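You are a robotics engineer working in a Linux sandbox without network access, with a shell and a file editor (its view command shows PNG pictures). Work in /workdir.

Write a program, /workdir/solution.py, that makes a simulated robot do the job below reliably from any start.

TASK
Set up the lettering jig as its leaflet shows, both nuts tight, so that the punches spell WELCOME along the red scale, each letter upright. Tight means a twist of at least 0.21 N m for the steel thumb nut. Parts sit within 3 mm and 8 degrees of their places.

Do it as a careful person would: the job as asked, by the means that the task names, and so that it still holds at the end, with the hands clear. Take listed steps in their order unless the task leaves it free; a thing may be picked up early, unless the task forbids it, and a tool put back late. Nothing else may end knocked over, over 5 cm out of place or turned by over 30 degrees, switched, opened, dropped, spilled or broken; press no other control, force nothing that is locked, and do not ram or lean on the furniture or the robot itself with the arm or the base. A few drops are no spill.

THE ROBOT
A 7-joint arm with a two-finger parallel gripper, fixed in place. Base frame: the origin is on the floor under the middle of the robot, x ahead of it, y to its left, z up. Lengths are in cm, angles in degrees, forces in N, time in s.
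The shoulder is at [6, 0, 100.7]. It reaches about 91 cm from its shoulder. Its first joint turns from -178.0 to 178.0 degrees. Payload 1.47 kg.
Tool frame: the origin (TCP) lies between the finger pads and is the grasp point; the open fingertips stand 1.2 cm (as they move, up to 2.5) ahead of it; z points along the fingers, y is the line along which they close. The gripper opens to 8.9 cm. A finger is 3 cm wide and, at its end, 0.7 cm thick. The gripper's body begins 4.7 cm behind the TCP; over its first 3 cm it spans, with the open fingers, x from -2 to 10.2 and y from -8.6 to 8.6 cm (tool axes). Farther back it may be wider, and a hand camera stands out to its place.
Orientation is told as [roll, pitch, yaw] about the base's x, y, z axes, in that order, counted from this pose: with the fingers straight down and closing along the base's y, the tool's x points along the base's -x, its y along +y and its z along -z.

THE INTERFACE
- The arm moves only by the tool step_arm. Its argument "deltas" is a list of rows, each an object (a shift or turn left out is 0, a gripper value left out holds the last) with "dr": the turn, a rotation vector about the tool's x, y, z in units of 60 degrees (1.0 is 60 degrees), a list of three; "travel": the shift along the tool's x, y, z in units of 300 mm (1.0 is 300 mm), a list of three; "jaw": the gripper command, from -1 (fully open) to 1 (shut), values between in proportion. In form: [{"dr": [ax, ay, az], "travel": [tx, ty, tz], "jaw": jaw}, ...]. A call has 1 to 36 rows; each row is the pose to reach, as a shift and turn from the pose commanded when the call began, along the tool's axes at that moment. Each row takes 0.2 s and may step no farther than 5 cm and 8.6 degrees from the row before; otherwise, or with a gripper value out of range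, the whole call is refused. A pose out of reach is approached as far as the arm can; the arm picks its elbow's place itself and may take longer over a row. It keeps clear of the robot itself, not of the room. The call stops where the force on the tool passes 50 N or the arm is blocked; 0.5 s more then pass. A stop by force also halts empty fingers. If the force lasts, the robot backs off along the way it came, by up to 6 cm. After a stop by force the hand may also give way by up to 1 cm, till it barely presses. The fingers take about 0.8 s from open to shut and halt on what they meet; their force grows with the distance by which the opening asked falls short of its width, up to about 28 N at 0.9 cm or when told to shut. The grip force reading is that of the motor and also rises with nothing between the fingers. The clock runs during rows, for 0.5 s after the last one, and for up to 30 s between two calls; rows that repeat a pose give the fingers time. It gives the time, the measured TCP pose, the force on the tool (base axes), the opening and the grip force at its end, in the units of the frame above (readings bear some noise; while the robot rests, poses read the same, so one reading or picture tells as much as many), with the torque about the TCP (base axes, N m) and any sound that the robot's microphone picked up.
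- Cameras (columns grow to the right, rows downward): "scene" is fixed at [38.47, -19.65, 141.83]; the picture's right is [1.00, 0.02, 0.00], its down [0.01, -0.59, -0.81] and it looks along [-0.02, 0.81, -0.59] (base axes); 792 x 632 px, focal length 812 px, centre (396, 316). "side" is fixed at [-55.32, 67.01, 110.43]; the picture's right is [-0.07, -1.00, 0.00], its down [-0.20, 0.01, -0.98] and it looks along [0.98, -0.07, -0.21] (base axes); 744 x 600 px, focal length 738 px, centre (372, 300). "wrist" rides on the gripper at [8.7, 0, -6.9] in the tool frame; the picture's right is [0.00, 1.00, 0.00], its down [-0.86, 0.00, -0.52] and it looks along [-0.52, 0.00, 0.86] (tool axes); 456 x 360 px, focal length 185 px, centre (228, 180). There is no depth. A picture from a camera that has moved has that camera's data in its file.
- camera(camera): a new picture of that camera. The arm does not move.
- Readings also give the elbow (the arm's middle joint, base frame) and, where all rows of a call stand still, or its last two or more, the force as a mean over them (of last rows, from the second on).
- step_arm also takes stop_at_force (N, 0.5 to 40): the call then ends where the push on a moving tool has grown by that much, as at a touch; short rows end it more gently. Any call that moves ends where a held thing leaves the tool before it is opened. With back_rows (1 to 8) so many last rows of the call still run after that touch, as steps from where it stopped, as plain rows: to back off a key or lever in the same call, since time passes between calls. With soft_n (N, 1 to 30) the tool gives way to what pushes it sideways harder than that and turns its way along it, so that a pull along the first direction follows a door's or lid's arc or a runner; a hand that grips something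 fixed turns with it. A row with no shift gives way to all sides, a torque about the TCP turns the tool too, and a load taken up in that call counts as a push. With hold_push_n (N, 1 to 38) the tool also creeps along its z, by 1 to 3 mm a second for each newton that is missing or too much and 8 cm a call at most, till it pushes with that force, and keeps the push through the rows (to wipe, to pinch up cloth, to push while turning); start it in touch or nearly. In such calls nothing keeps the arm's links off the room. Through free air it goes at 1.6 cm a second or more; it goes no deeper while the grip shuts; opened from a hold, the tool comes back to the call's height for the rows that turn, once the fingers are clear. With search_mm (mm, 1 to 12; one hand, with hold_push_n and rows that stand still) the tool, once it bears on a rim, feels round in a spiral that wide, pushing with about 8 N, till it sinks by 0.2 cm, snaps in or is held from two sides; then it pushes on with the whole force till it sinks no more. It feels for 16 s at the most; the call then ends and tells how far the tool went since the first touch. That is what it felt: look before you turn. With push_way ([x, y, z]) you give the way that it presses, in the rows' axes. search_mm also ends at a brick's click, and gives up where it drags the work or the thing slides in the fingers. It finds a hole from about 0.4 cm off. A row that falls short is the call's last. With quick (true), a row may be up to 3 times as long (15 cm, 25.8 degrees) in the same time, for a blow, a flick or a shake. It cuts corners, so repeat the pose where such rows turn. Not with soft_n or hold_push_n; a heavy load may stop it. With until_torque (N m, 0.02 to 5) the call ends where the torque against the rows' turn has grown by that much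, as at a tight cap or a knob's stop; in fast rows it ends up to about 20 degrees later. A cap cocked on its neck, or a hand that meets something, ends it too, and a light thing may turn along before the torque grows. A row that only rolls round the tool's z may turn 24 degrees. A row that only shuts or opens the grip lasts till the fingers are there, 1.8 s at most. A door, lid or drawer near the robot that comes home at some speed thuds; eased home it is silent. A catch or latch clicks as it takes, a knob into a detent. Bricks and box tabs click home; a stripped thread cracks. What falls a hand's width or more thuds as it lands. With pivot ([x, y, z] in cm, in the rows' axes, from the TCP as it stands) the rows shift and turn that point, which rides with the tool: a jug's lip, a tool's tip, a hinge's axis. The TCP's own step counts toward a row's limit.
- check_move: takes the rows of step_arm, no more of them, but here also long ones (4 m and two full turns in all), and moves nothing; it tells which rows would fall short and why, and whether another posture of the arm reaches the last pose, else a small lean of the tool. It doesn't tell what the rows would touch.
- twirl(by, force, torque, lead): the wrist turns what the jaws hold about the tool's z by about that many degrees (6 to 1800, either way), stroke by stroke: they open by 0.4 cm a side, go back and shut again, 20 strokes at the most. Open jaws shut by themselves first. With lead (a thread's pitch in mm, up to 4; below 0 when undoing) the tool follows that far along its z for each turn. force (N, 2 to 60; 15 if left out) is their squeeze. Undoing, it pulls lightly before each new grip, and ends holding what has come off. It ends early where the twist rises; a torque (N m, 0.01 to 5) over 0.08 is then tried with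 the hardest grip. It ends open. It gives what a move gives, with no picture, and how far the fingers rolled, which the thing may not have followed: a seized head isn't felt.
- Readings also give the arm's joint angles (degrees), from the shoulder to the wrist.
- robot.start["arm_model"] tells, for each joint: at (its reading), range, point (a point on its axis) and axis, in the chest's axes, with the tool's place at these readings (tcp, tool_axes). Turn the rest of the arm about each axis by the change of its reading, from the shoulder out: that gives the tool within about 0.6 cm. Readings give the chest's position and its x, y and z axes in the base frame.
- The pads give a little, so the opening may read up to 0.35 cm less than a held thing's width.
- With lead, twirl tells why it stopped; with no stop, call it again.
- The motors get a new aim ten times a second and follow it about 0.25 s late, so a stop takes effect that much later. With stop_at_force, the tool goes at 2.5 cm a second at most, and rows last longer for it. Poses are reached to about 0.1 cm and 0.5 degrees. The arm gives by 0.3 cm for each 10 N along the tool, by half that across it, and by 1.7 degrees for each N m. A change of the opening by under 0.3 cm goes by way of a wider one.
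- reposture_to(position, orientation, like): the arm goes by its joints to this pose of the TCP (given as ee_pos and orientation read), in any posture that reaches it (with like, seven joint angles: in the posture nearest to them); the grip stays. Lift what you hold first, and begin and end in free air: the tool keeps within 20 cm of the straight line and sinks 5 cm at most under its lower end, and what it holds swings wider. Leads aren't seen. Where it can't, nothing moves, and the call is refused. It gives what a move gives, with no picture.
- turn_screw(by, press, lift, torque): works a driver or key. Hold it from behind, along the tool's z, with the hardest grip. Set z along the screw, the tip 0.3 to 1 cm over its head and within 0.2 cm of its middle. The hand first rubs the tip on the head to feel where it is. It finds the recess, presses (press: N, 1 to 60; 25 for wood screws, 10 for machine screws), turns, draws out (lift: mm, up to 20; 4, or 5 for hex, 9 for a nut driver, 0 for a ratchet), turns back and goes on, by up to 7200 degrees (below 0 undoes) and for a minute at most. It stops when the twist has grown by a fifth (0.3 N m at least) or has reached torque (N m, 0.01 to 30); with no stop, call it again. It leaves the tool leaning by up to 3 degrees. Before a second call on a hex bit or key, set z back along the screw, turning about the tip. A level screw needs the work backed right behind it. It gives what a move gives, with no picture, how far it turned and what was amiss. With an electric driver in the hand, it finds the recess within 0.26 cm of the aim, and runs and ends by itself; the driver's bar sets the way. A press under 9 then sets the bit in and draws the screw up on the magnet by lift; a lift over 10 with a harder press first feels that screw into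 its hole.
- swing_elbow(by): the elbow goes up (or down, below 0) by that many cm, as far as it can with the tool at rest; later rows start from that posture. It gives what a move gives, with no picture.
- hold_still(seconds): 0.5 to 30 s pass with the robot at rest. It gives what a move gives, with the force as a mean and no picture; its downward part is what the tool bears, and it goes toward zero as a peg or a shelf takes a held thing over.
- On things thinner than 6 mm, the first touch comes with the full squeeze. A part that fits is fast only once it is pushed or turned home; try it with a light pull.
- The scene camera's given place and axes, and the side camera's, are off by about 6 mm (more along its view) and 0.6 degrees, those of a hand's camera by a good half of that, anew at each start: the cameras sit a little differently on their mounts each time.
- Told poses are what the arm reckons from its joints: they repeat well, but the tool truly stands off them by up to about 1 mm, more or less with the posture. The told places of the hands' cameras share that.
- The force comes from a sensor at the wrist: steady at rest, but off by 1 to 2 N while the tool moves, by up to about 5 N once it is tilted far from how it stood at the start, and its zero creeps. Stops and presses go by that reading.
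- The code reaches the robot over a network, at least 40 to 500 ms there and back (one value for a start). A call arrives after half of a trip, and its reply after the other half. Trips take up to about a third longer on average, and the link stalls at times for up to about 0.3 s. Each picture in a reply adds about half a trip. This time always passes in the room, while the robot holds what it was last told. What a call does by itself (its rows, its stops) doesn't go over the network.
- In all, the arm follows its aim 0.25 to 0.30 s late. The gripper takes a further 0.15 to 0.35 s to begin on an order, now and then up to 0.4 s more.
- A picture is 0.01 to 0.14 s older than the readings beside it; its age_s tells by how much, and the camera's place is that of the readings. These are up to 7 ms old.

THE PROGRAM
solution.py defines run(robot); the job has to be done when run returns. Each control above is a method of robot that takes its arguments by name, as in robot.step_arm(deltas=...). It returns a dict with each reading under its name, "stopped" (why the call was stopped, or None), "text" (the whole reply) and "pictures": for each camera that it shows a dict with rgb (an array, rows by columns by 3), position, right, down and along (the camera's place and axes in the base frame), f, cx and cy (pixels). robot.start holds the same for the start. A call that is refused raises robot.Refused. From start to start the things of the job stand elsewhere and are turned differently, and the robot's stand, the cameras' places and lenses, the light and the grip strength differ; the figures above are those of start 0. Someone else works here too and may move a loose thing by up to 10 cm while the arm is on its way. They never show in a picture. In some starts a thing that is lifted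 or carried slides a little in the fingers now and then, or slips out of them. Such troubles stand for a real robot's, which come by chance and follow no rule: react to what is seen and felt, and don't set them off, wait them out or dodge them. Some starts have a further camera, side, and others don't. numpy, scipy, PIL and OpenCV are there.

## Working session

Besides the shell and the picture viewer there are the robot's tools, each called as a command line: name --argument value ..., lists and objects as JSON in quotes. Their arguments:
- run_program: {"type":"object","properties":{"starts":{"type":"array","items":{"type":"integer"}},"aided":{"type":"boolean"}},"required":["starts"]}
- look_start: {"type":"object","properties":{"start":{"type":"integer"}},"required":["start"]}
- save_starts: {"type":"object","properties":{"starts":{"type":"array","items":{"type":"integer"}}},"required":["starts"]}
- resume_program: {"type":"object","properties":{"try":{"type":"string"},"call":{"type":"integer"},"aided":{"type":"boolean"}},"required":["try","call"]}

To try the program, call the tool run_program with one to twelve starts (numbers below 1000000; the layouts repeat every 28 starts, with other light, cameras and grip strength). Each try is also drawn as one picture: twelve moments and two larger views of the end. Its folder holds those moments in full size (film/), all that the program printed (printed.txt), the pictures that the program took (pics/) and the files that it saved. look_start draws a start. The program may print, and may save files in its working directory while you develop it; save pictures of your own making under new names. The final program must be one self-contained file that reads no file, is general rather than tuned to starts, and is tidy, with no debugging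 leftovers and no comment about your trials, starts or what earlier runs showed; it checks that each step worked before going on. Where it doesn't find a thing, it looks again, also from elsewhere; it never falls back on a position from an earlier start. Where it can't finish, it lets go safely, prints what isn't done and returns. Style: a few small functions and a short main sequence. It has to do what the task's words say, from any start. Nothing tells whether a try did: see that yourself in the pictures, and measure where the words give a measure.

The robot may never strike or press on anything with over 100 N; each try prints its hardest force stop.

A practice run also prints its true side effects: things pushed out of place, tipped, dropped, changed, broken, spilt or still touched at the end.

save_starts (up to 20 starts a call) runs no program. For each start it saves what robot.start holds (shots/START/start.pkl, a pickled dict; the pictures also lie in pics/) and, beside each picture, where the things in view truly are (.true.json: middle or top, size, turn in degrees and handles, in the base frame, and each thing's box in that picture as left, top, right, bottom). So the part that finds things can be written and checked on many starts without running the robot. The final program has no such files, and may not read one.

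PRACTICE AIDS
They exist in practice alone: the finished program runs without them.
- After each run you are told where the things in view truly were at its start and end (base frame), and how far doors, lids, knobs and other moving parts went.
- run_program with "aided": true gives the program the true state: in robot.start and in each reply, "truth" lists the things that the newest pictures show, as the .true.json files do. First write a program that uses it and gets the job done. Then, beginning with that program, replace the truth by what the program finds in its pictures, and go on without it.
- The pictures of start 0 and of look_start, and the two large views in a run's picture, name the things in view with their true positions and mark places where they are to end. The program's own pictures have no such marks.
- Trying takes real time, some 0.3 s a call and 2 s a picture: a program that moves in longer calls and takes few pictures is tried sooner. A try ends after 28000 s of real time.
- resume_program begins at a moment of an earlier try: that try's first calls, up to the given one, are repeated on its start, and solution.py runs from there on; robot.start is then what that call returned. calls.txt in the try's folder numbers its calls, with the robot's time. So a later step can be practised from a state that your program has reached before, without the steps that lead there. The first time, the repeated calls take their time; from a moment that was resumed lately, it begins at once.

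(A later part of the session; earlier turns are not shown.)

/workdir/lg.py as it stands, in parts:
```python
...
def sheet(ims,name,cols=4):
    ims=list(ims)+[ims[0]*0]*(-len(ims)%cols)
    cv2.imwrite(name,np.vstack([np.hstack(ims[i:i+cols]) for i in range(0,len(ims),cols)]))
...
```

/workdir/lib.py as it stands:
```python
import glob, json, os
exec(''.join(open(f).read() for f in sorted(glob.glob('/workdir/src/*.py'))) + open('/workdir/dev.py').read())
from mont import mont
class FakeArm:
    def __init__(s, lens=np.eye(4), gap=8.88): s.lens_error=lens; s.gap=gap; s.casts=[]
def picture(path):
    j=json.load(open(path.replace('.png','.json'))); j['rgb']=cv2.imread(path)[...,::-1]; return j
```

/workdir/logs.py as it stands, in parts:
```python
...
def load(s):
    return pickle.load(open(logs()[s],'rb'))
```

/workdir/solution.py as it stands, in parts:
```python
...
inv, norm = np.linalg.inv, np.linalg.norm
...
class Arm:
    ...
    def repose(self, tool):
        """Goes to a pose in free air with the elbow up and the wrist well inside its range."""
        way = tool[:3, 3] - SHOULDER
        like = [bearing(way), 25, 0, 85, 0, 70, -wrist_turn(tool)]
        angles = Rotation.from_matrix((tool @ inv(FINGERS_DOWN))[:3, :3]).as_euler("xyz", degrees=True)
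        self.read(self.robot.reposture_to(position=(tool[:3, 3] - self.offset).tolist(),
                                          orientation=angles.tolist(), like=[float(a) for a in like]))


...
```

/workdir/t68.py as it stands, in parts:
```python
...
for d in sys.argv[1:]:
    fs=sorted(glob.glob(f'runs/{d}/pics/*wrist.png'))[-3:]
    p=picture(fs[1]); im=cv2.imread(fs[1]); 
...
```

run_program --starts '[310,311,312,313,314,315,316,317,318,324]' --aided false

```text
start 310: the program ran to its end; ended at 1900 s after 598 calls; force stops 0; side effects: none; picture: runs/045_start310/film.png
truly, at the start (base frame, cm): blank door plate middle [30.8, 41.7, 75.9], turned -45.0 degrees; blue guide bar middle [39.0, 42.6, 76.6], turned 117.0 degrees; black spacer middle [34.4, 27.8, 74.7], turned -112.0 degrees; black spacer middle [45.1, 26.9, 75.5], turned 30.0 degrees; green letter punch middle [36.6, 55.0, 78.4], turned -45.0 degrees; red letter punch middle [39.8, 51.9, 78.4], turned -45.0 degrees; red letter punch middle [42.9, 48.8, 78.4], turned -45.0 degrees; yellow letter punch middle [46.0, 45.7, 78.4], turned -45.0 degrees; purple letter punch middle [49.1, 42.6, 78.4], turned -45.0 degrees; orange letter punch middle [55.4, 36.4, 78.4], turned -45.0 degrees; blue letter punch middle [58.5, 33.4, 78.4], turned -45.0 degrees; steel thumb nut middle [50.3, 29.7, 75.4], turned -136.0 degrees; steel thumb nut middle [18.6, 44.9, 74.6], turned -153.0 degrees; pink letter punch middle [52.3, 39.5, 78.4], turned -45.0 degrees; punch board middle [41.1, 40.7, 75.5], turned -45.0 degrees
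truly, at the end (base frame, cm): blank door plate middle [17.6, 67.5, 75.9], turned -42.0 degrees; blue guide bar middle [17.7, 67.5, 78.3], turned 138.0 degrees; black spacer middle [10.7, 73.8, 76.8], turned -79.0 degrees; black spacer middle [24.6, 61.2, 76.8], turned 65.0 degrees; green letter punch middle [17.6, 67.5, 79.7], turned -42.0 degrees; red letter punch middle [14.7, 70.2, 79.7], turned -42.0 degrees; red letter punch middle [22.1, 63.5, 79.7], turned -42.0 degrees; yellow letter punch middle [16.2, 68.9, 79.7], turned -42.0 degrees; purple letter punch middle [20.6, 64.8, 79.7], turned -42.0 degrees; orange letter punch middle [19.1, 66.2, 79.7], turned -42.0 degrees; blue letter punch middle [13.2, 71.5, 79.7], turned -42.0 degrees; steel thumb nut middle [10.7, 73.8, 79.7], turned -152.0 degrees; steel thumb nut middle [24.7, 61.2, 79.7], turned 151.0 degrees; jig anvil middle [17.7, 67.5, 77.3], turned -42.0 degrees; white letter punch middle [33.5, 58.1, 78.4], turned -45.0 degrees; jig leaflet middle [31.1, 82.0, 87.9], turned -45.0 degrees
Trouble: the part slipped out of the fingers.
Trouble: the part slipped out of the fingers.
Trouble: the door plate is no longer where it was.
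Trouble: the part slipped out of the fingers.
Trouble: the part slipped out of the fingers.
The jig is set up.

start 311: the program ran to its end; ended at 1481 s after 437 calls; force stops 0; side effects: none; picture: runs/045_start311/film.png
truly, at the start (base frame, cm): blank door plate middle [44.6, 34.9, 75.9], turned -45.0 degrees; blue guide bar middle [39.4, 34.2, 75.3], turned -45.0 degrees; black spacer middle [59.1, 33.5, 75.5], turned 101.0 degrees; black spacer middle [58.4, 27.6, 75.5], turned 27.0 degrees; green letter punch middle [50.4, 48.3, 78.4], turned -45.0 degrees; red letter punch middle [53.6, 45.2, 78.4], turned -45.0 degrees; red letter punch middle [56.7, 42.1, 78.4], turned -45.0 degrees; yellow letter punch middle [59.8, 39.0, 78.4], turned -45.0 degrees; purple letter punch middle [62.9, 35.9, 78.4], turned -45.0 degrees; orange letter punch middle [69.2, 29.7, 78.4], turned -45.0 degrees; blue letter punch middle [72.3, 26.6, 78.4], turned -45.0 degrees; steel thumb nut middle [53.8, 38.6, 75.4], turned -46.0 degrees; steel thumb nut middle [60.8, 15.2, 75.4], turned -59.0 degrees; white letter punch middle [47.3, 51.3, 78.4], turned -45.0 degrees; jig anvil middle [31.8, 60.8, 77.3], turned -45.0 degrees; punch board middle [54.9, 34.0, 75.5], turned -45.0 degrees
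truly, at the end (base frame, cm): blank door plate middle [31.8, 60.7, 75.9], turned 135.0 degrees; blue guide bar middle [31.7, 60.8, 78.3], turned -45.0 degrees; black spacer middle [38.5, 54.2, 76.8], turned 129.0 degrees; black spacer middle [25.1, 67.5, 76.8], turned 78.0 degrees; green letter punch middle [31.7, 60.9, 79.7], turned -45.0 degrees; red letter punch middle [28.9, 63.7, 79.7], turned -45.0 degrees; red letter punch middle [35.9, 56.6, 79.7], turned -45.0 degrees; yellow letter punch middle [30.3, 62.3, 79.7], turned -45.0 degrees; purple letter punch middle [34.6, 58.0, 79.7], turned -45.0 degrees; orange letter punch middle [33.1, 59.4, 79.7], turned -46.0 degrees; blue letter punch middle [27.5, 65.1, 79.7], turned -45.0 degrees; steel thumb nut middle [38.4, 54.2, 79.7], turned -31.0 degrees; steel thumb nut middle [25.1, 67.4, 79.7], turned -19.0 degrees; jig anvil middle [31.8, 60.8, 77.3], turned -45.0 degrees; white letter punch middle [47.9, 50.4, 78.4], turned -44.0 degrees; jig leaflet middle [45.2, 75.0, 87.9], turned -45.0 degrees
Trouble: the fingers did not get hold.
The jig is set up.

start 312: the program ran to its end; ended at 1933 s after 634 calls; force stops 0; side effects: none; picture: runs/045_start312/film.png
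truly, at the start (base frame, cm): blank door plate middle [39.9, 37.1, 75.9], turned -45.0 degrees; blue guide bar middle [44.5, 41.7, 76.6], turned -45.0 degrees; black spacer middle [50.6, 26.5, 75.5], turned 158.0 degrees; black spacer middle [63.4, 23.1, 75.5], turned -45.0 degrees; green letter punch middle [45.8, 50.4, 78.4], turned -45.0 degrees; red letter punch middle [48.9, 47.3, 78.4], turned -45.0 degrees; red letter punch middle [52.0, 44.1, 78.4], turned -45.0 degrees; yellow letter punch middle [55.1, 41.0, 78.4], turned -45.0 degrees; purple letter punch middle [58.3, 37.9, 78.4], turned -45.0 degrees; orange letter punch middle [64.5, 31.7, 78.4], turned -45.0 degrees; blue letter punch middle [67.6, 28.6, 78.4], turned -45.0 degrees; steel thumb nut middle [57.8, 33.6, 75.4], turned -43.0 degrees; steel thumb nut middle [52.0, 19.9, 75.1], turned 74.0 degrees; punch board middle [50.2, 36.1, 75.5], turned -45.0 degrees; pink letter punch middle [61.4, 34.8, 78.4], turned -45.0 degrees
truly, at the end (base frame, cm): blank door plate middle [27.1, 62.8, 75.9], turned -37.0 degrees; blue guide bar middle [27.1, 62.8, 78.3], turned -38.0 degrees; black spacer middle [34.7, 57.1, 76.8], turned 179.0 degrees; black spacer middle [19.6, 68.5, 76.8], turned 17.0 degrees; green letter punch middle [27.1, 62.8, 79.7], turned -38.0 degrees; red letter punch middle [23.9, 65.2, 79.7], turned -38.0 degrees; red letter punch middle [31.9, 59.2, 79.7], turned -38.0 degrees; yellow letter punch middle [25.5, 64.0, 79.7], turned -38.0 degrees; purple letter punch middle [30.3, 60.4, 79.7], turned -37.0 degrees; orange letter punch middle [28.6, 61.6, 79.7], turned -38.0 degrees; blue letter punch middle [22.4, 66.5, 79.7], turned -38.0 degrees; steel thumb nut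 middle [19.7, 68.5, 79.7], turned -56.0 degrees; steel thumb nut middle [34.6, 57.1, 79.7], turned 145.0 degrees; jig anvil middle [27.1, 62.8, 77.3], turned -37.0 degrees; white letter punch middle [42.7, 53.5, 78.4], turned -45.0 degrees; jig leaflet middle [41.7, 78.5, 87.9], turned -45.0 degrees
Trouble: the part slipped out of the fingers.
Trouble: the part slipped out of the fingers.
Trouble: no punch C is to be seen.
Trouble: the fingers did not get hold.
Trouble: the part slipped out of the fingers.
The jig is set up.

start 313: the program ran to its end; ended at 1570 s after 398 calls; force stops 0; side effects: none; picture: runs/045_start313/film.png
truly, at the start (base frame, cm): blank door plate middle [32.8, 30.0, 75.9], turned -45.0 degrees; blue guide bar middle [30.7, 24.8, 74.8], turned -43.0 degrees; black spacer middle [48.1, 19.7, 75.5], turned -171.0 degrees; black spacer middle [38.2, 33.5, 75.5], turned 170.0 degrees; green letter punch middle [38.7, 43.3, 78.4], turned -45.0 degrees; red letter punch middle [41.8, 40.2, 78.4], turned -45.0 degrees; red letter punch middle [45.0, 37.1, 78.4], turned -45.0 degrees; yellow letter punch middle [48.1, 34.0, 78.4], turned -45.0 degrees; purple letter punch middle [51.2, 30.9, 78.4], turned -45.0 degrees; orange letter punch middle [57.4, 24.6, 78.4], turned -45.0 degrees; blue letter punch middle [60.5, 21.5, 78.4], turned -45.0 degrees; steel thumb nut middle [43.9, 44.9, 74.7], turned -50.0 degrees; steel thumb nut middle [40.3, 17.0, 74.8], turned -111.0 degrees; white letter punch middle [35.6, 46.4, 78.4], turned -45.0 degrees; punch board middle [43.1, 29.0, 75.5], turned -45.0 degrees; pink letter punch middle [54.3, 27.7, 78.4], turned -45.0 degrees
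truly, at the end (base frame, cm): blank door plate middle [21.1, 57.3, 75.9], turned -45.0 degrees; blue guide bar middle [21.2, 57.2, 78.3], turned 135.0 degrees; black spacer middle [14.5, 63.8, 76.8], turned -125.0 degrees; black spacer middle [27.8, 50.5, 76.8], turned -180.0 degrees; green letter punch middle [21.1, 57.2, 79.7], turned -45.0 degrees; red letter punch middle [18.3, 60.1, 79.7], turned -45.0 degrees; red letter punch middle [25.3, 52.9, 79.7], turned -45.0 degrees; yellow letter punch middle [19.7, 58.6, 79.7], turned -46.0 degrees; purple letter punch middle [23.9, 54.3, 79.7], turned -46.0 degrees; orange letter punch middle [22.5, 55.8, 79.7], turned -45.0 degrees; blue letter punch middle [17.0, 61.5, 79.7], turned -45.0 degrees; steel thumb nut middle [27.8, 50.5, 79.7], turned -62.0 degrees; steel thumb nut middle [14.5, 63.8, 79.7], turned -97.0 degrees; jig anvil middle [21.1, 57.2, 77.3], turned -45.0 degrees; white letter punch middle [35.6, 46.4, 78.4], turned -45.0 degrees; jig leaflet middle [34.6, 71.4, 87.9], turned -45.0 degrees
The jig is set up.

start 314: the program ran to its end; ended at 1559 s after 410 calls; force stops 0; side effects: none; picture: runs/045_start314/film.png
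truly, at the start (base frame, cm): blank door plate middle [37.6, 43.3, 75.9], turned -45.0 degrees; blue guide bar middle [42.3, 48.0, 76.6], turned -45.0 degrees; black spacer middle [45.1, 30.8, 75.1], turned -55.0 degrees; black spacer middle [61.2, 29.4, 75.5], turned -45.0 degrees; green letter punch middle [43.5, 56.6, 78.4], turned -45.0 degrees; red letter punch middle [46.7, 53.5, 78.4], turned -45.0 degrees; red letter punch middle [49.8, 50.4, 78.4], turned -45.0 degrees; yellow letter punch middle [52.9, 47.3, 78.4], turned -45.0 degrees; purple letter punch middle [56.0, 44.2, 78.4], turned -45.0 degrees; orange letter punch middle [62.3, 38.0, 78.4], turned -45.0 degrees; blue letter punch middle [65.4, 34.9, 78.4], turned -45.0 degrees; steel thumb nut middle [51.3, 36.6, 75.4], turned 15.0 degrees; steel thumb nut middle [47.5, 23.7, 74.6], turned -162.0 degrees
truly, at the end (base frame, cm): blank door plate middle [24.3, 67.0, 75.9], turned -40.0 degrees; blue guide bar middle [24.3, 67.0, 78.3], turned -39.0 degrees; black spacer middle [31.5, 61.0, 76.8], turned -60.0 degrees; black spacer middle [17.0, 73.0, 76.8], turned -2.0 degrees; green letter punch middle [24.3, 67.1, 79.7], turned -39.0 degrees; red letter punch middle [21.2, 69.6, 79.7], turned -39.0 degrees; red letter punch middle [28.9, 63.2, 79.7], turned -39.0 degrees; yellow letter punch middle [22.7, 68.3, 79.7], turned -39.0 degrees; purple letter punch middle [27.4, 64.5, 79.7], turned -39.0 degrees; orange letter punch middle [25.8, 65.8, 79.7], turned -39.0 degrees; blue letter punch middle [19.6, 70.8, 79.7], turned -40.0 degrees; steel thumb nut middle [31.5, 61.1, 79.7], turned -6.0 degrees; steel thumb nut middle [17.0, 73.0, 79.7], turned -164.0 degrees; jig anvil middle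 [24.3, 67.1, 77.3], turned -39.0 degrees; white letter punch middle [40.4, 59.7, 78.4], turned -45.0 degrees; jig leaflet middle [38.1, 82.0, 87.9], turned -45.0 degrees
The jig is set up.

start 315: the program ran to its end; ended at 1635 s after 491 calls; force stops 0; side effects: none; picture: runs/045_start315/film.png
truly, at the start (base frame, cm): blank door plate middle [43.6, 41.3, 75.9], turned -45.0 degrees; blue guide bar middle [37.3, 41.5, 75.2], turned 135.0 degrees; black spacer middle [55.2, 32.3, 75.5], turned 124.0 degrees; black spacer middle [59.8, 30.1, 75.5], turned 160.0 degrees; green letter punch middle [49.5, 54.6, 78.4], turned -45.0 degrees; red letter punch middle [52.6, 51.4, 78.4], turned -45.0 degrees; red letter punch middle [55.8, 48.3, 78.4], turned -45.0 degrees; yellow letter punch middle [58.9, 45.2, 78.4], turned -45.0 degrees; purple letter punch middle [62.0, 42.1, 78.4], turned -45.0 degrees; orange letter punch middle [68.2, 35.9, 78.4], turned -45.0 degrees; blue letter punch middle [71.3, 32.7, 78.4], turned -45.0 degrees; steel thumb nut middle [49.7, 25.6, 74.6], turned -158.0 degrees; steel thumb nut middle [67.5, 29.6, 75.4], turned -7.0 degrees
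truly, at the end (base frame, cm): blank door plate middle [30.8, 66.6, 75.9], turned -36.0 degrees; blue guide bar middle [30.9, 66.6, 78.3], turned 144.0 degrees; black spacer middle [38.5, 61.0, 76.8], turned 153.0 degrees; black spacer middle [23.2, 72.1, 76.8], turned -162.0 degrees; green letter punch middle [30.8, 66.6, 79.7], turned -36.0 degrees; red letter punch middle [27.6, 68.9, 79.7], turned -36.0 degrees; red letter punch middle [35.7, 63.0, 79.7], turned -37.0 degrees; yellow letter punch middle [29.3, 67.8, 79.7], turned -36.0 degrees; purple letter punch middle [34.1, 64.2, 79.7], turned -35.0 degrees; orange letter punch middle [32.5, 65.4, 79.7], turned -36.0 degrees; blue letter punch middle [26.0, 70.1, 79.7], turned -36.0 degrees; steel thumb nut middle [23.2, 72.1, 79.7], turned -138.0 degrees; steel thumb nut middle [38.4, 61.0, 79.7], turned -38.0 degrees; jig anvil middle [30.8, 66.6, 77.3], turned -36.0 degrees; white letter punch middle [46.4, 57.7, 78.4], turned -45.0 degrees; jig leaflet middle [45.2, 82.0, 87.9], turned -45.0 degrees
Trouble: the fingers did not get hold.
Trouble: the spacer is no longer where it was.
The jig is set up.

start 316: the program ran to its end; ended at 1501 s after 408 calls; force stops 0; side effects: none; picture: runs/045_start316/film.png
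truly, at the start (base frame, cm): blank door plate middle [39.9, 30.0, 75.9], turned -45.0 degrees; blue guide bar middle [44.5, 34.7, 76.6], turned -45.0 degrees; black spacer middle [59.7, 12.8, 75.5], turned -179.0 degrees; black spacer middle [44.3, 19.0, 74.7], turned 137.0 degrees; green letter punch middle [45.8, 43.3, 78.4], turned -45.0 degrees; red letter punch middle [48.9, 40.2, 78.4], turned -45.0 degrees; red letter punch middle [52.0, 37.1, 78.4], turned -45.0 degrees; yellow letter punch middle [55.1, 34.0, 78.4], turned -45.0 degrees; purple letter punch middle [58.3, 30.9, 78.4], turned -45.0 degrees; orange letter punch middle [64.5, 24.6, 78.4], turned -45.0 degrees; blue letter punch middle [67.6, 21.5, 78.4], turned -45.0 degrees; steel thumb nut middle [52.1, 41.9, 75.0], turned -48.0 degrees; steel thumb nut middle [51.3, 10.4, 74.6], turned -130.0 degrees; pink letter punch middle [61.4, 27.7, 78.4], turned -45.0 degrees; punch board middle [50.2, 29.0, 75.5], turned -45.0 degrees
truly, at the end (base frame, cm): blank door plate middle [28.3, 57.2, 75.9], turned 135.0 degrees; blue guide bar middle [28.3, 57.3, 78.3], turned 135.0 degrees; black spacer middle [21.6, 63.9, 76.8], turned -126.0 degrees; black spacer middle [34.9, 50.6, 76.8], turned 155.0 degrees; green letter punch middle [28.2, 57.3, 79.7], turned -45.0 degrees; red letter punch middle [25.4, 60.1, 79.7], turned -45.0 degrees; red letter punch middle [32.5, 53.1, 79.7], turned -45.0 degrees; yellow letter punch middle [26.8, 58.7, 79.7], turned -45.0 degrees; purple letter punch middle [31.0, 54.4, 79.7], turned -45.0 degrees; orange letter punch middle [29.7, 55.8, 79.7], turned -45.0 degrees; blue letter punch middle [24.0, 61.5, 79.7], turned -45.0 degrees; steel thumb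 nut middle [21.6, 63.9, 79.7], turned -38.0 degrees; steel thumb nut middle [34.9, 50.6, 79.7], turned -123.0 degrees; jig anvil middle [28.2, 57.3, 77.3], turned -45.0 degrees; white letter punch middle [42.7, 46.4, 78.4], turned -45.0 degrees; jig leaflet middle [41.7, 71.4, 87.9], turned -45.0 degrees
Trouble: the spacer is no longer where it was.
The jig is set up.

start 317: the program ran to its end; ended at 1460 s after 386 calls; force stops 0; side effects: none; picture: runs/045_start317/film.png
truly, at the start (base frame, cm): blank door plate middle [61.4, -6.6, 75.9], turned -93.0 degrees; blue guide bar middle [68.0, -6.9, 76.6], turned -93.0 degrees; black spacer middle [70.2, -32.3, 75.5], turned 35.0 degrees; black spacer middle [62.1, -20.8, 75.5], turned 4.0 degrees; green letter punch middle [75.3, -2.0, 78.4], turned -93.0 degrees; red letter punch middle [75.1, -6.4, 78.4], turned -93.0 degrees; red letter punch middle [74.9, -10.8, 78.4], turned -93.0 degrees; yellow letter punch middle [74.7, -15.2, 78.4], turned -93.0 degrees; purple letter punch middle [74.5, -19.6, 78.4], turned -93.0 degrees; orange letter punch middle [74.1, -28.4, 78.4], turned -93.0 degrees; blue letter punch middle [73.9, -32.8, 78.4], turned -93.0 degrees; steel thumb nut middle [69.4, -26.5, 75.4], turned -48.0 degrees; steel thumb nut middle [60.9, -28.8, 75.4], turned 162.0 degrees; punch board middle [67.7, -14.9, 75.5], turned -93.0 degrees; white letter punch middle [75.5, 2.3, 78.4], turned -93.0 degrees; pink letter punch middle [74.3, -24.0, 78.4], turned -93.0 degrees
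truly, at the end (base frame, cm): blank door plate middle [69.6, 20.3, 75.9], turned 94.0 degrees; blue guide bar middle [69.7, 20.3, 78.3], turned 93.0 degrees; black spacer middle [70.2, 11.0, 76.8], turned 46.0 degrees; black spacer middle [69.0, 29.6, 76.8], turned 40.0 degrees; green letter punch middle [69.7, 20.3, 79.7], turned -87.0 degrees; red letter punch middle [69.5, 24.3, 79.7], turned -86.0 degrees; red letter punch middle [70.0, 14.3, 79.7], turned -89.0 degrees; yellow letter punch middle [69.6, 22.3, 79.7], turned -86.0 degrees; purple letter punch middle [69.9, 16.4, 79.7], turned -87.0 degrees; orange letter punch middle [69.8, 18.3, 79.7], turned -87.0 degrees; blue letter punch middle [69.3, 26.3, 79.7], turned -87.0 degrees; steel thumb nut middle [69.0, 29.7, 79.7], turned -75.0 degrees; steel thumb nut middle [70.2, 10.9, 79.7], turned 172.0 degrees; jig anvil middle [69.6, 20.3, 77.3], turned -87.0 degrees; white letter punch middle [75.5, 2.3, 78.4], turned -93.0 degrees; jig leaflet middle [90.0, 21.0, 87.9], turned -90.0 degrees
The jig is set up.

start 318: the program ran to its end; ended at 1391 s after 397 calls; force stops 0; side effects: none; picture: runs/045_start318/film.png
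truly, at the start (base frame, cm): blank door plate middle [39.9, 37.1, 75.9], turned -45.0 degrees; blue guide bar middle [47.8, 36.4, 76.6], turned -44.0 degrees; black spacer middle [52.7, 24.1, 75.5], turned -59.0 degrees; black spacer middle [60.9, 42.2, 74.7], turned -74.0 degrees; green letter punch middle [45.8, 50.4, 78.4], turned -45.0 degrees; red letter punch middle [48.9, 47.3, 78.4], turned -45.0 degrees; red letter punch middle [52.0, 44.1, 78.4], turned -45.0 degrees; yellow letter punch middle [55.1, 41.0, 78.4], turned -45.0 degrees; purple letter punch middle [58.3, 37.9, 78.4], turned -45.0 degrees; orange letter punch middle [64.5, 31.7, 78.4], turned -45.0 degrees; blue letter punch middle [67.6, 28.6, 78.4], turned -45.0 degrees; steel thumb nut middle [48.1, 53.0, 74.8], turned 125.0 degrees; steel thumb nut middle [44.7, 24.7, 74.6], turned 47.0 degrees; pink letter punch middle [61.4, 34.8, 78.4], turned -45.0 degrees; punch board middle [50.2, 36.1, 75.5], turned -45.0 degrees
truly, at the end (base frame, cm): blank door plate middle [27.0, 62.9, 75.9], turned -36.0 degrees; blue guide bar middle [26.9, 62.9, 78.3], turned 144.0 degrees; black spacer middle [19.4, 68.3, 76.8], turned 19.0 degrees; black spacer middle [34.6, 57.3, 76.8], turned -43.0 degrees; green letter punch middle [26.9, 62.9, 79.7], turned -36.0 degrees; red letter punch middle [23.6, 65.2, 79.7], turned -36.0 degrees; red letter punch middle [31.8, 59.4, 79.7], turned -35.0 degrees; yellow letter punch middle [25.3, 64.1, 79.7], turned -35.0 degrees; purple letter punch middle [30.2, 60.6, 79.7], turned -36.0 degrees; orange letter punch middle [28.6, 61.7, 79.7], turned -36.0 degrees; blue letter punch middle [22.1, 66.4, 79.7], turned -36.0 degrees; steel thumb nut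 middle [19.4, 68.4, 79.7], turned 124.0 degrees; steel thumb nut middle [34.6, 57.4, 79.7], turned 52.0 degrees; jig anvil middle [27.0, 62.9, 77.3], turned -36.0 degrees; white letter punch middle [42.7, 53.5, 78.4], turned -45.0 degrees; jig leaflet middle [41.7, 78.5, 87.9], turned -45.0 degrees
The jig is set up.

start 324: the program ran to its end; ended at 1527 s after 403 calls; force stops 0; side effects: none; picture: runs/045_start324/film.png
truly, at the start (base frame, cm): blank door plate middle [43.4, 33.5, 75.9], turned -45.0 degrees; blue guide bar middle [48.1, 38.2, 76.6], turned -45.0 degrees; black spacer middle [66.1, 36.7, 74.7], turned 0.0 degrees; black spacer middle [63.7, 20.5, 75.5], turned 150.0 degrees; green letter punch middle [49.3, 46.8, 78.4], turned -45.0 degrees; red letter punch middle [52.4, 43.7, 78.4], turned -45.0 degrees; red letter punch middle [55.6, 40.6, 78.4], turned -45.0 degrees; yellow letter punch middle [58.7, 37.5, 78.4], turned -45.0 degrees; purple letter punch middle [61.8, 34.4, 78.4], turned -45.0 degrees; orange letter punch middle [68.0, 28.2, 78.4], turned -45.0 degrees; blue letter punch middle [71.1, 25.1, 78.4], turned -45.0 degrees; steel thumb nut middle [59.1, 44.7, 75.1], turned -141.0 degrees; steel thumb nut middle [60.0, 27.5, 75.4], turned -96.0 degrees; punch board middle [53.7, 32.5, 75.5], turned -45.0 degrees; pink letter punch middle [64.9, 31.3, 78.4], turned -45.0 degrees
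truly, at the end (base frame, cm): blank door plate middle [31.8, 60.9, 75.9], turned 135.0 degrees; blue guide bar middle [31.8, 60.9, 78.3], turned 135.0 degrees; black spacer middle [25.2, 67.4, 76.8], turned 141.0 degrees; green letter punch middle [31.7, 60.9, 79.7], turned -45.0 degrees; red letter punch middle [28.9, 63.7, 79.7], turned -45.0 degrees; red letter punch middle [36.0, 56.7, 79.7], turned -45.0 degrees; yellow letter punch middle [30.3, 62.3, 79.7], turned -45.0 degrees; purple letter punch middle [34.6, 58.1, 79.7], turned -45.0 degrees; orange letter punch middle [33.2, 59.5, 79.7], turned -45.0 degrees; blue letter punch middle [27.5, 65.1, 79.7], turned -45.0 degrees; steel thumb nut middle [38.4, 54.2, 79.7], turned 135.0 degrees; steel thumb nut middle [25.1, 67.5, 79.7], turned -70.0 degrees; jig anvil middle [31.8, 60.8, 77.3], turned -45.0 degrees; white letter punch middle [46.2, 49.9, 78.4], turned -45.0 degrees; jig leaflet middle [45.2, 75.0, 87.9], turned -45.0 degrees; punch board middle [53.7, 32.5, 75.5], turned -45.0 degrees
Trouble: the part slipped out of the fingers.
The jig is set up.
```

```bash
cd /workdir && cat > t69.py <<'E'
from lg import *
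import re
def cam(path):
    j=json.load(open(path.replace('.png','.json'))); return j
def px(j,p):
    d=np.array(p)-j['position']; z=d@j['along']; return np.array([j['cx']+j['f']*(d@j['right'])/z, j['cy']+j['f']*(d@j['down'])/z]), z
ENDS={310:(17.7,67.5,-42),311:(31.8,60.8,-45),312:(27.1,62.8,-37),313:(21.1,57.2,-45),314:(24.3,67.1,-39),315:(30.8,66.6,-36),316:(28.2,57.3,-45),317:(69.6,20.3,-87),318:(27,62.9,-36),324:(31.8,60.8,-45)}
ims=[]
for s in ENDS:
    fs=sorted(glob.glob(f'runs/045_start{s}/pics/*wrist.png'))[-3:]
    im=cv2.imread(fs[1]); c=cv2.resize(im[10:220,10:346],(432,270),interpolation=cv2.INTER_CUBIC); cv2.putText(c,str(s),(4,262),0,.6,(0,255,0),2); ims.append(c)
sheet(ims,'pics/my_ends2.png',4)
ims=[]
for d,p in (('040_start301',(24.2,54.1,76.8)),('040_start307',(31.4,54.2,76.8)),('045_start324',(38.4,54.2,76.8))):
    best=[]
    for f in sorted(glob.glob(f'runs/{d}/pics/*wrist.png'))[-42:]:
        j=cam(f); q,z=px(j,p); v=np.array(j['position'])-p
        if z>0 and 50<q[0]<406 and 40<q[1]<200: best.append((v[2]/norm(v)+norm(v)/150,f,q))
    for _,f,q in sorted(best,key=lambda b:b[0])[:2]:
        q=q.astype(int); c=cv2.resize(cv2.imread(f)[q[1]-35:q[1]+35,q[0]-35:q[0]+35],(280,280),interpolation=cv2.INTER_CUBIC); cv2.putText(c,d[-3:],(4,18),0,.6,(0,255,0),2); ims.append(c)
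sheet(ims,'pics/my_spacers.png',6)
E
python3 t69.py; cmp solution.py runs/045_start310/solution.py && echo "solution.py is the tested file"; cat runs/04[05]_*/printed.txt | sort | uniq -c | sort -rn; grep -l slipped runs/04[05]_*/printed.txt | wc -l
```

```text
solution.py is the tested file
     20 The jig is set up.
     12 Trouble: the part slipped out of the fingers.
      3 Trouble: the spacer is no longer where it was.
      3 Trouble: the fingers did not get hold.
      2 Trouble: no spacer is to be seen.
      1 Trouble: the thumb nut is not tight.
      1 Trouble: the fingers have no room at the door plate.
      1 Trouble: the door plate is no longer where it was.
      1 Trouble: no thumb nut is to be seen.
      1 Trouble: no punch C is to be seen.
7
```

View /workdir/pics/my_ends2.png

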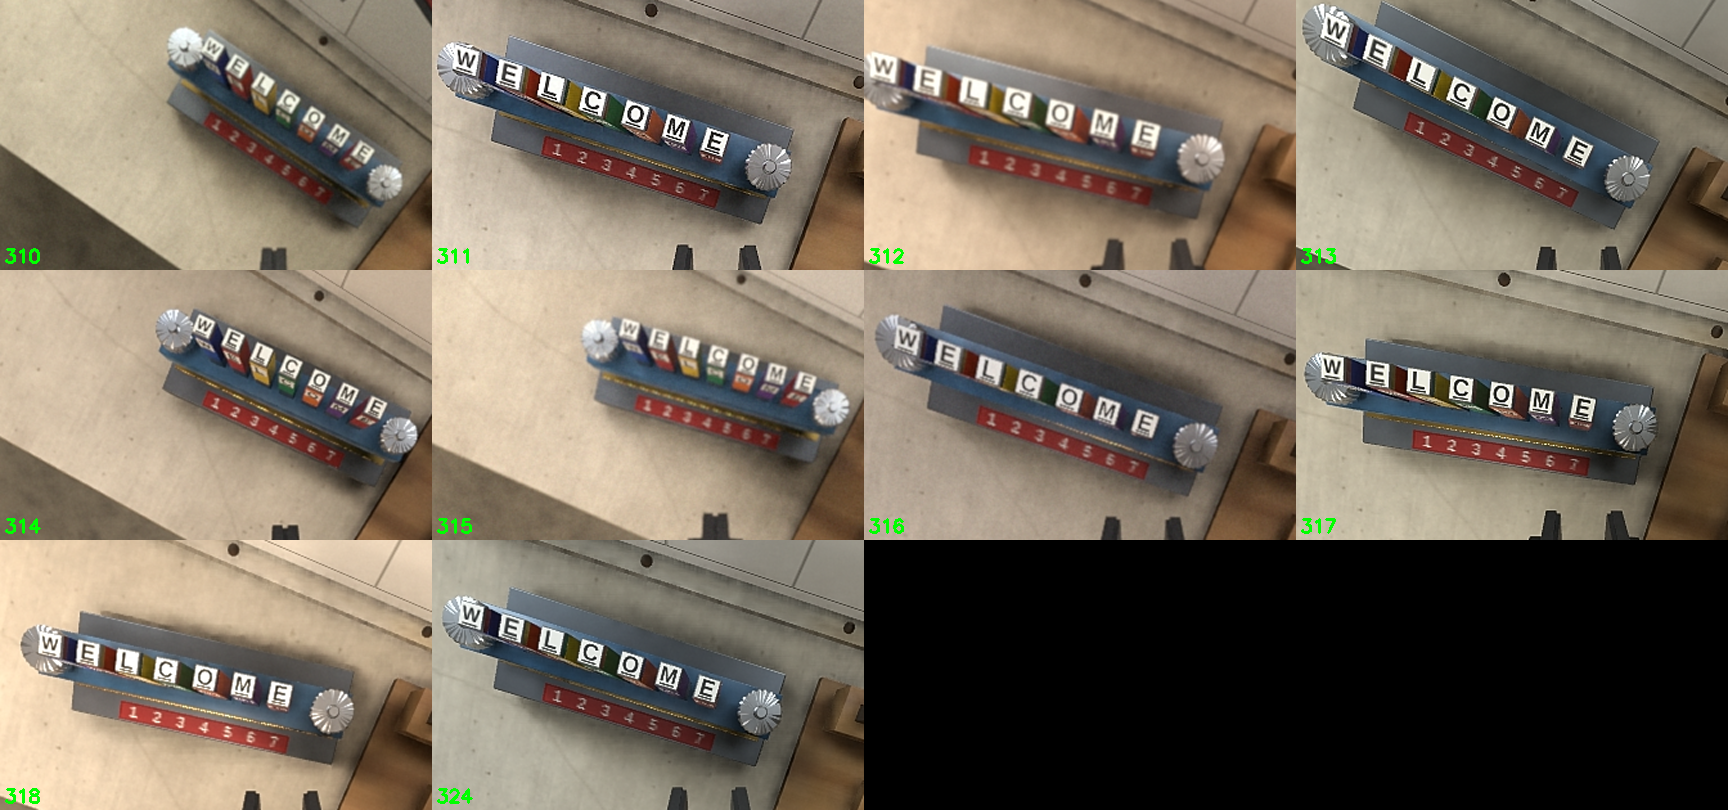

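View /workdir/pics/my_spacers.png

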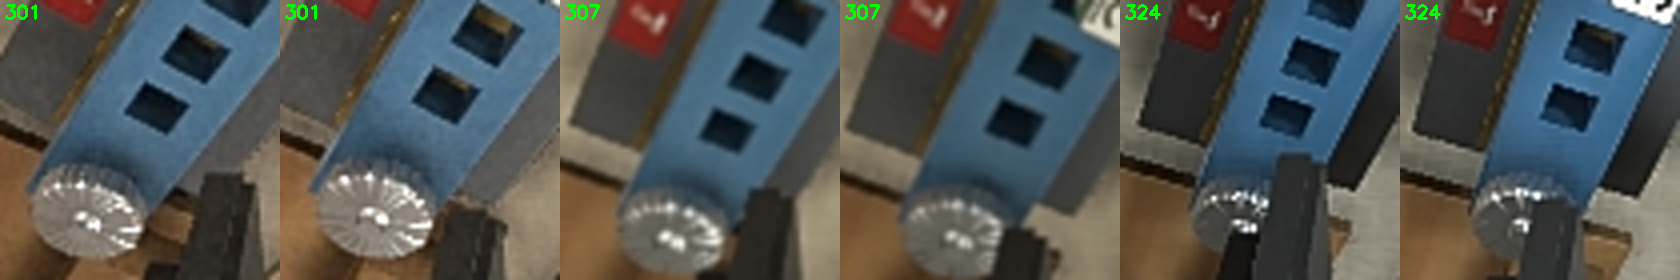

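```bash
cd /workdir && cat > t70.py <<'E'
from lg import *
def px(j,p):
    d=np.array(p)-j['position']; z=d@j['along']; return np.array([j['cx']+j['f']*(d@j['right'])/z, j['cy']+j['f']*(d@j['down'])/z]), z
ims=[]
for d,p in (('040_start301',(24.2,54.1,76.8)),('040_start307',(31.4,54.2,76.8)),('045_start324',(38.4,54.2,76.8))):
    calls=[l.split() for l in open(f'runs/{d}/calls.txt')]; first=next(i for i,c in enumerate(calls) if c[-1]=='twirl')
    n=sum(c[-1]=='camera' for c in calls[:first]); row=[]
    for f in sorted(glob.glob(f'runs/{d}/pics/*wrist.png'))[:n]:
        j=json.load(open(f.replace('.png','.json'))); q,z=px(j,p); q=q.astype(int)
        if 0<z<24 and 30<q[0]<426 and 30<q[1]<200:
            c=cv2.resize(cv2.imread(f)[q[1]-28:q[1]+28,q[0]-28:q[0]+28],(140,140),interpolation=cv2.INTER_CUBIC); cv2.putText(c,d[-3:],(2,14),0,.45,(0,255,0),1); row.append(c)
    ims+=[row[int(k)] for k in np.linspace(len(row)*0.2,len(row)-1,10)]
sheet(ims,'pics/my_spacers2.png',10)
E
python3 t70.py
```

```text
(no output)
```

View /workdir/pics/my_spacers2.png

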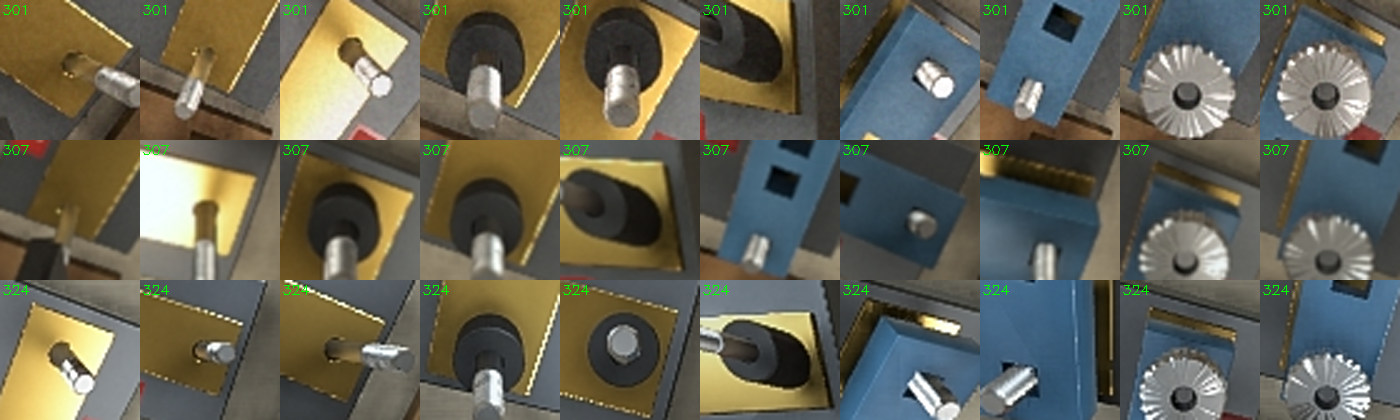

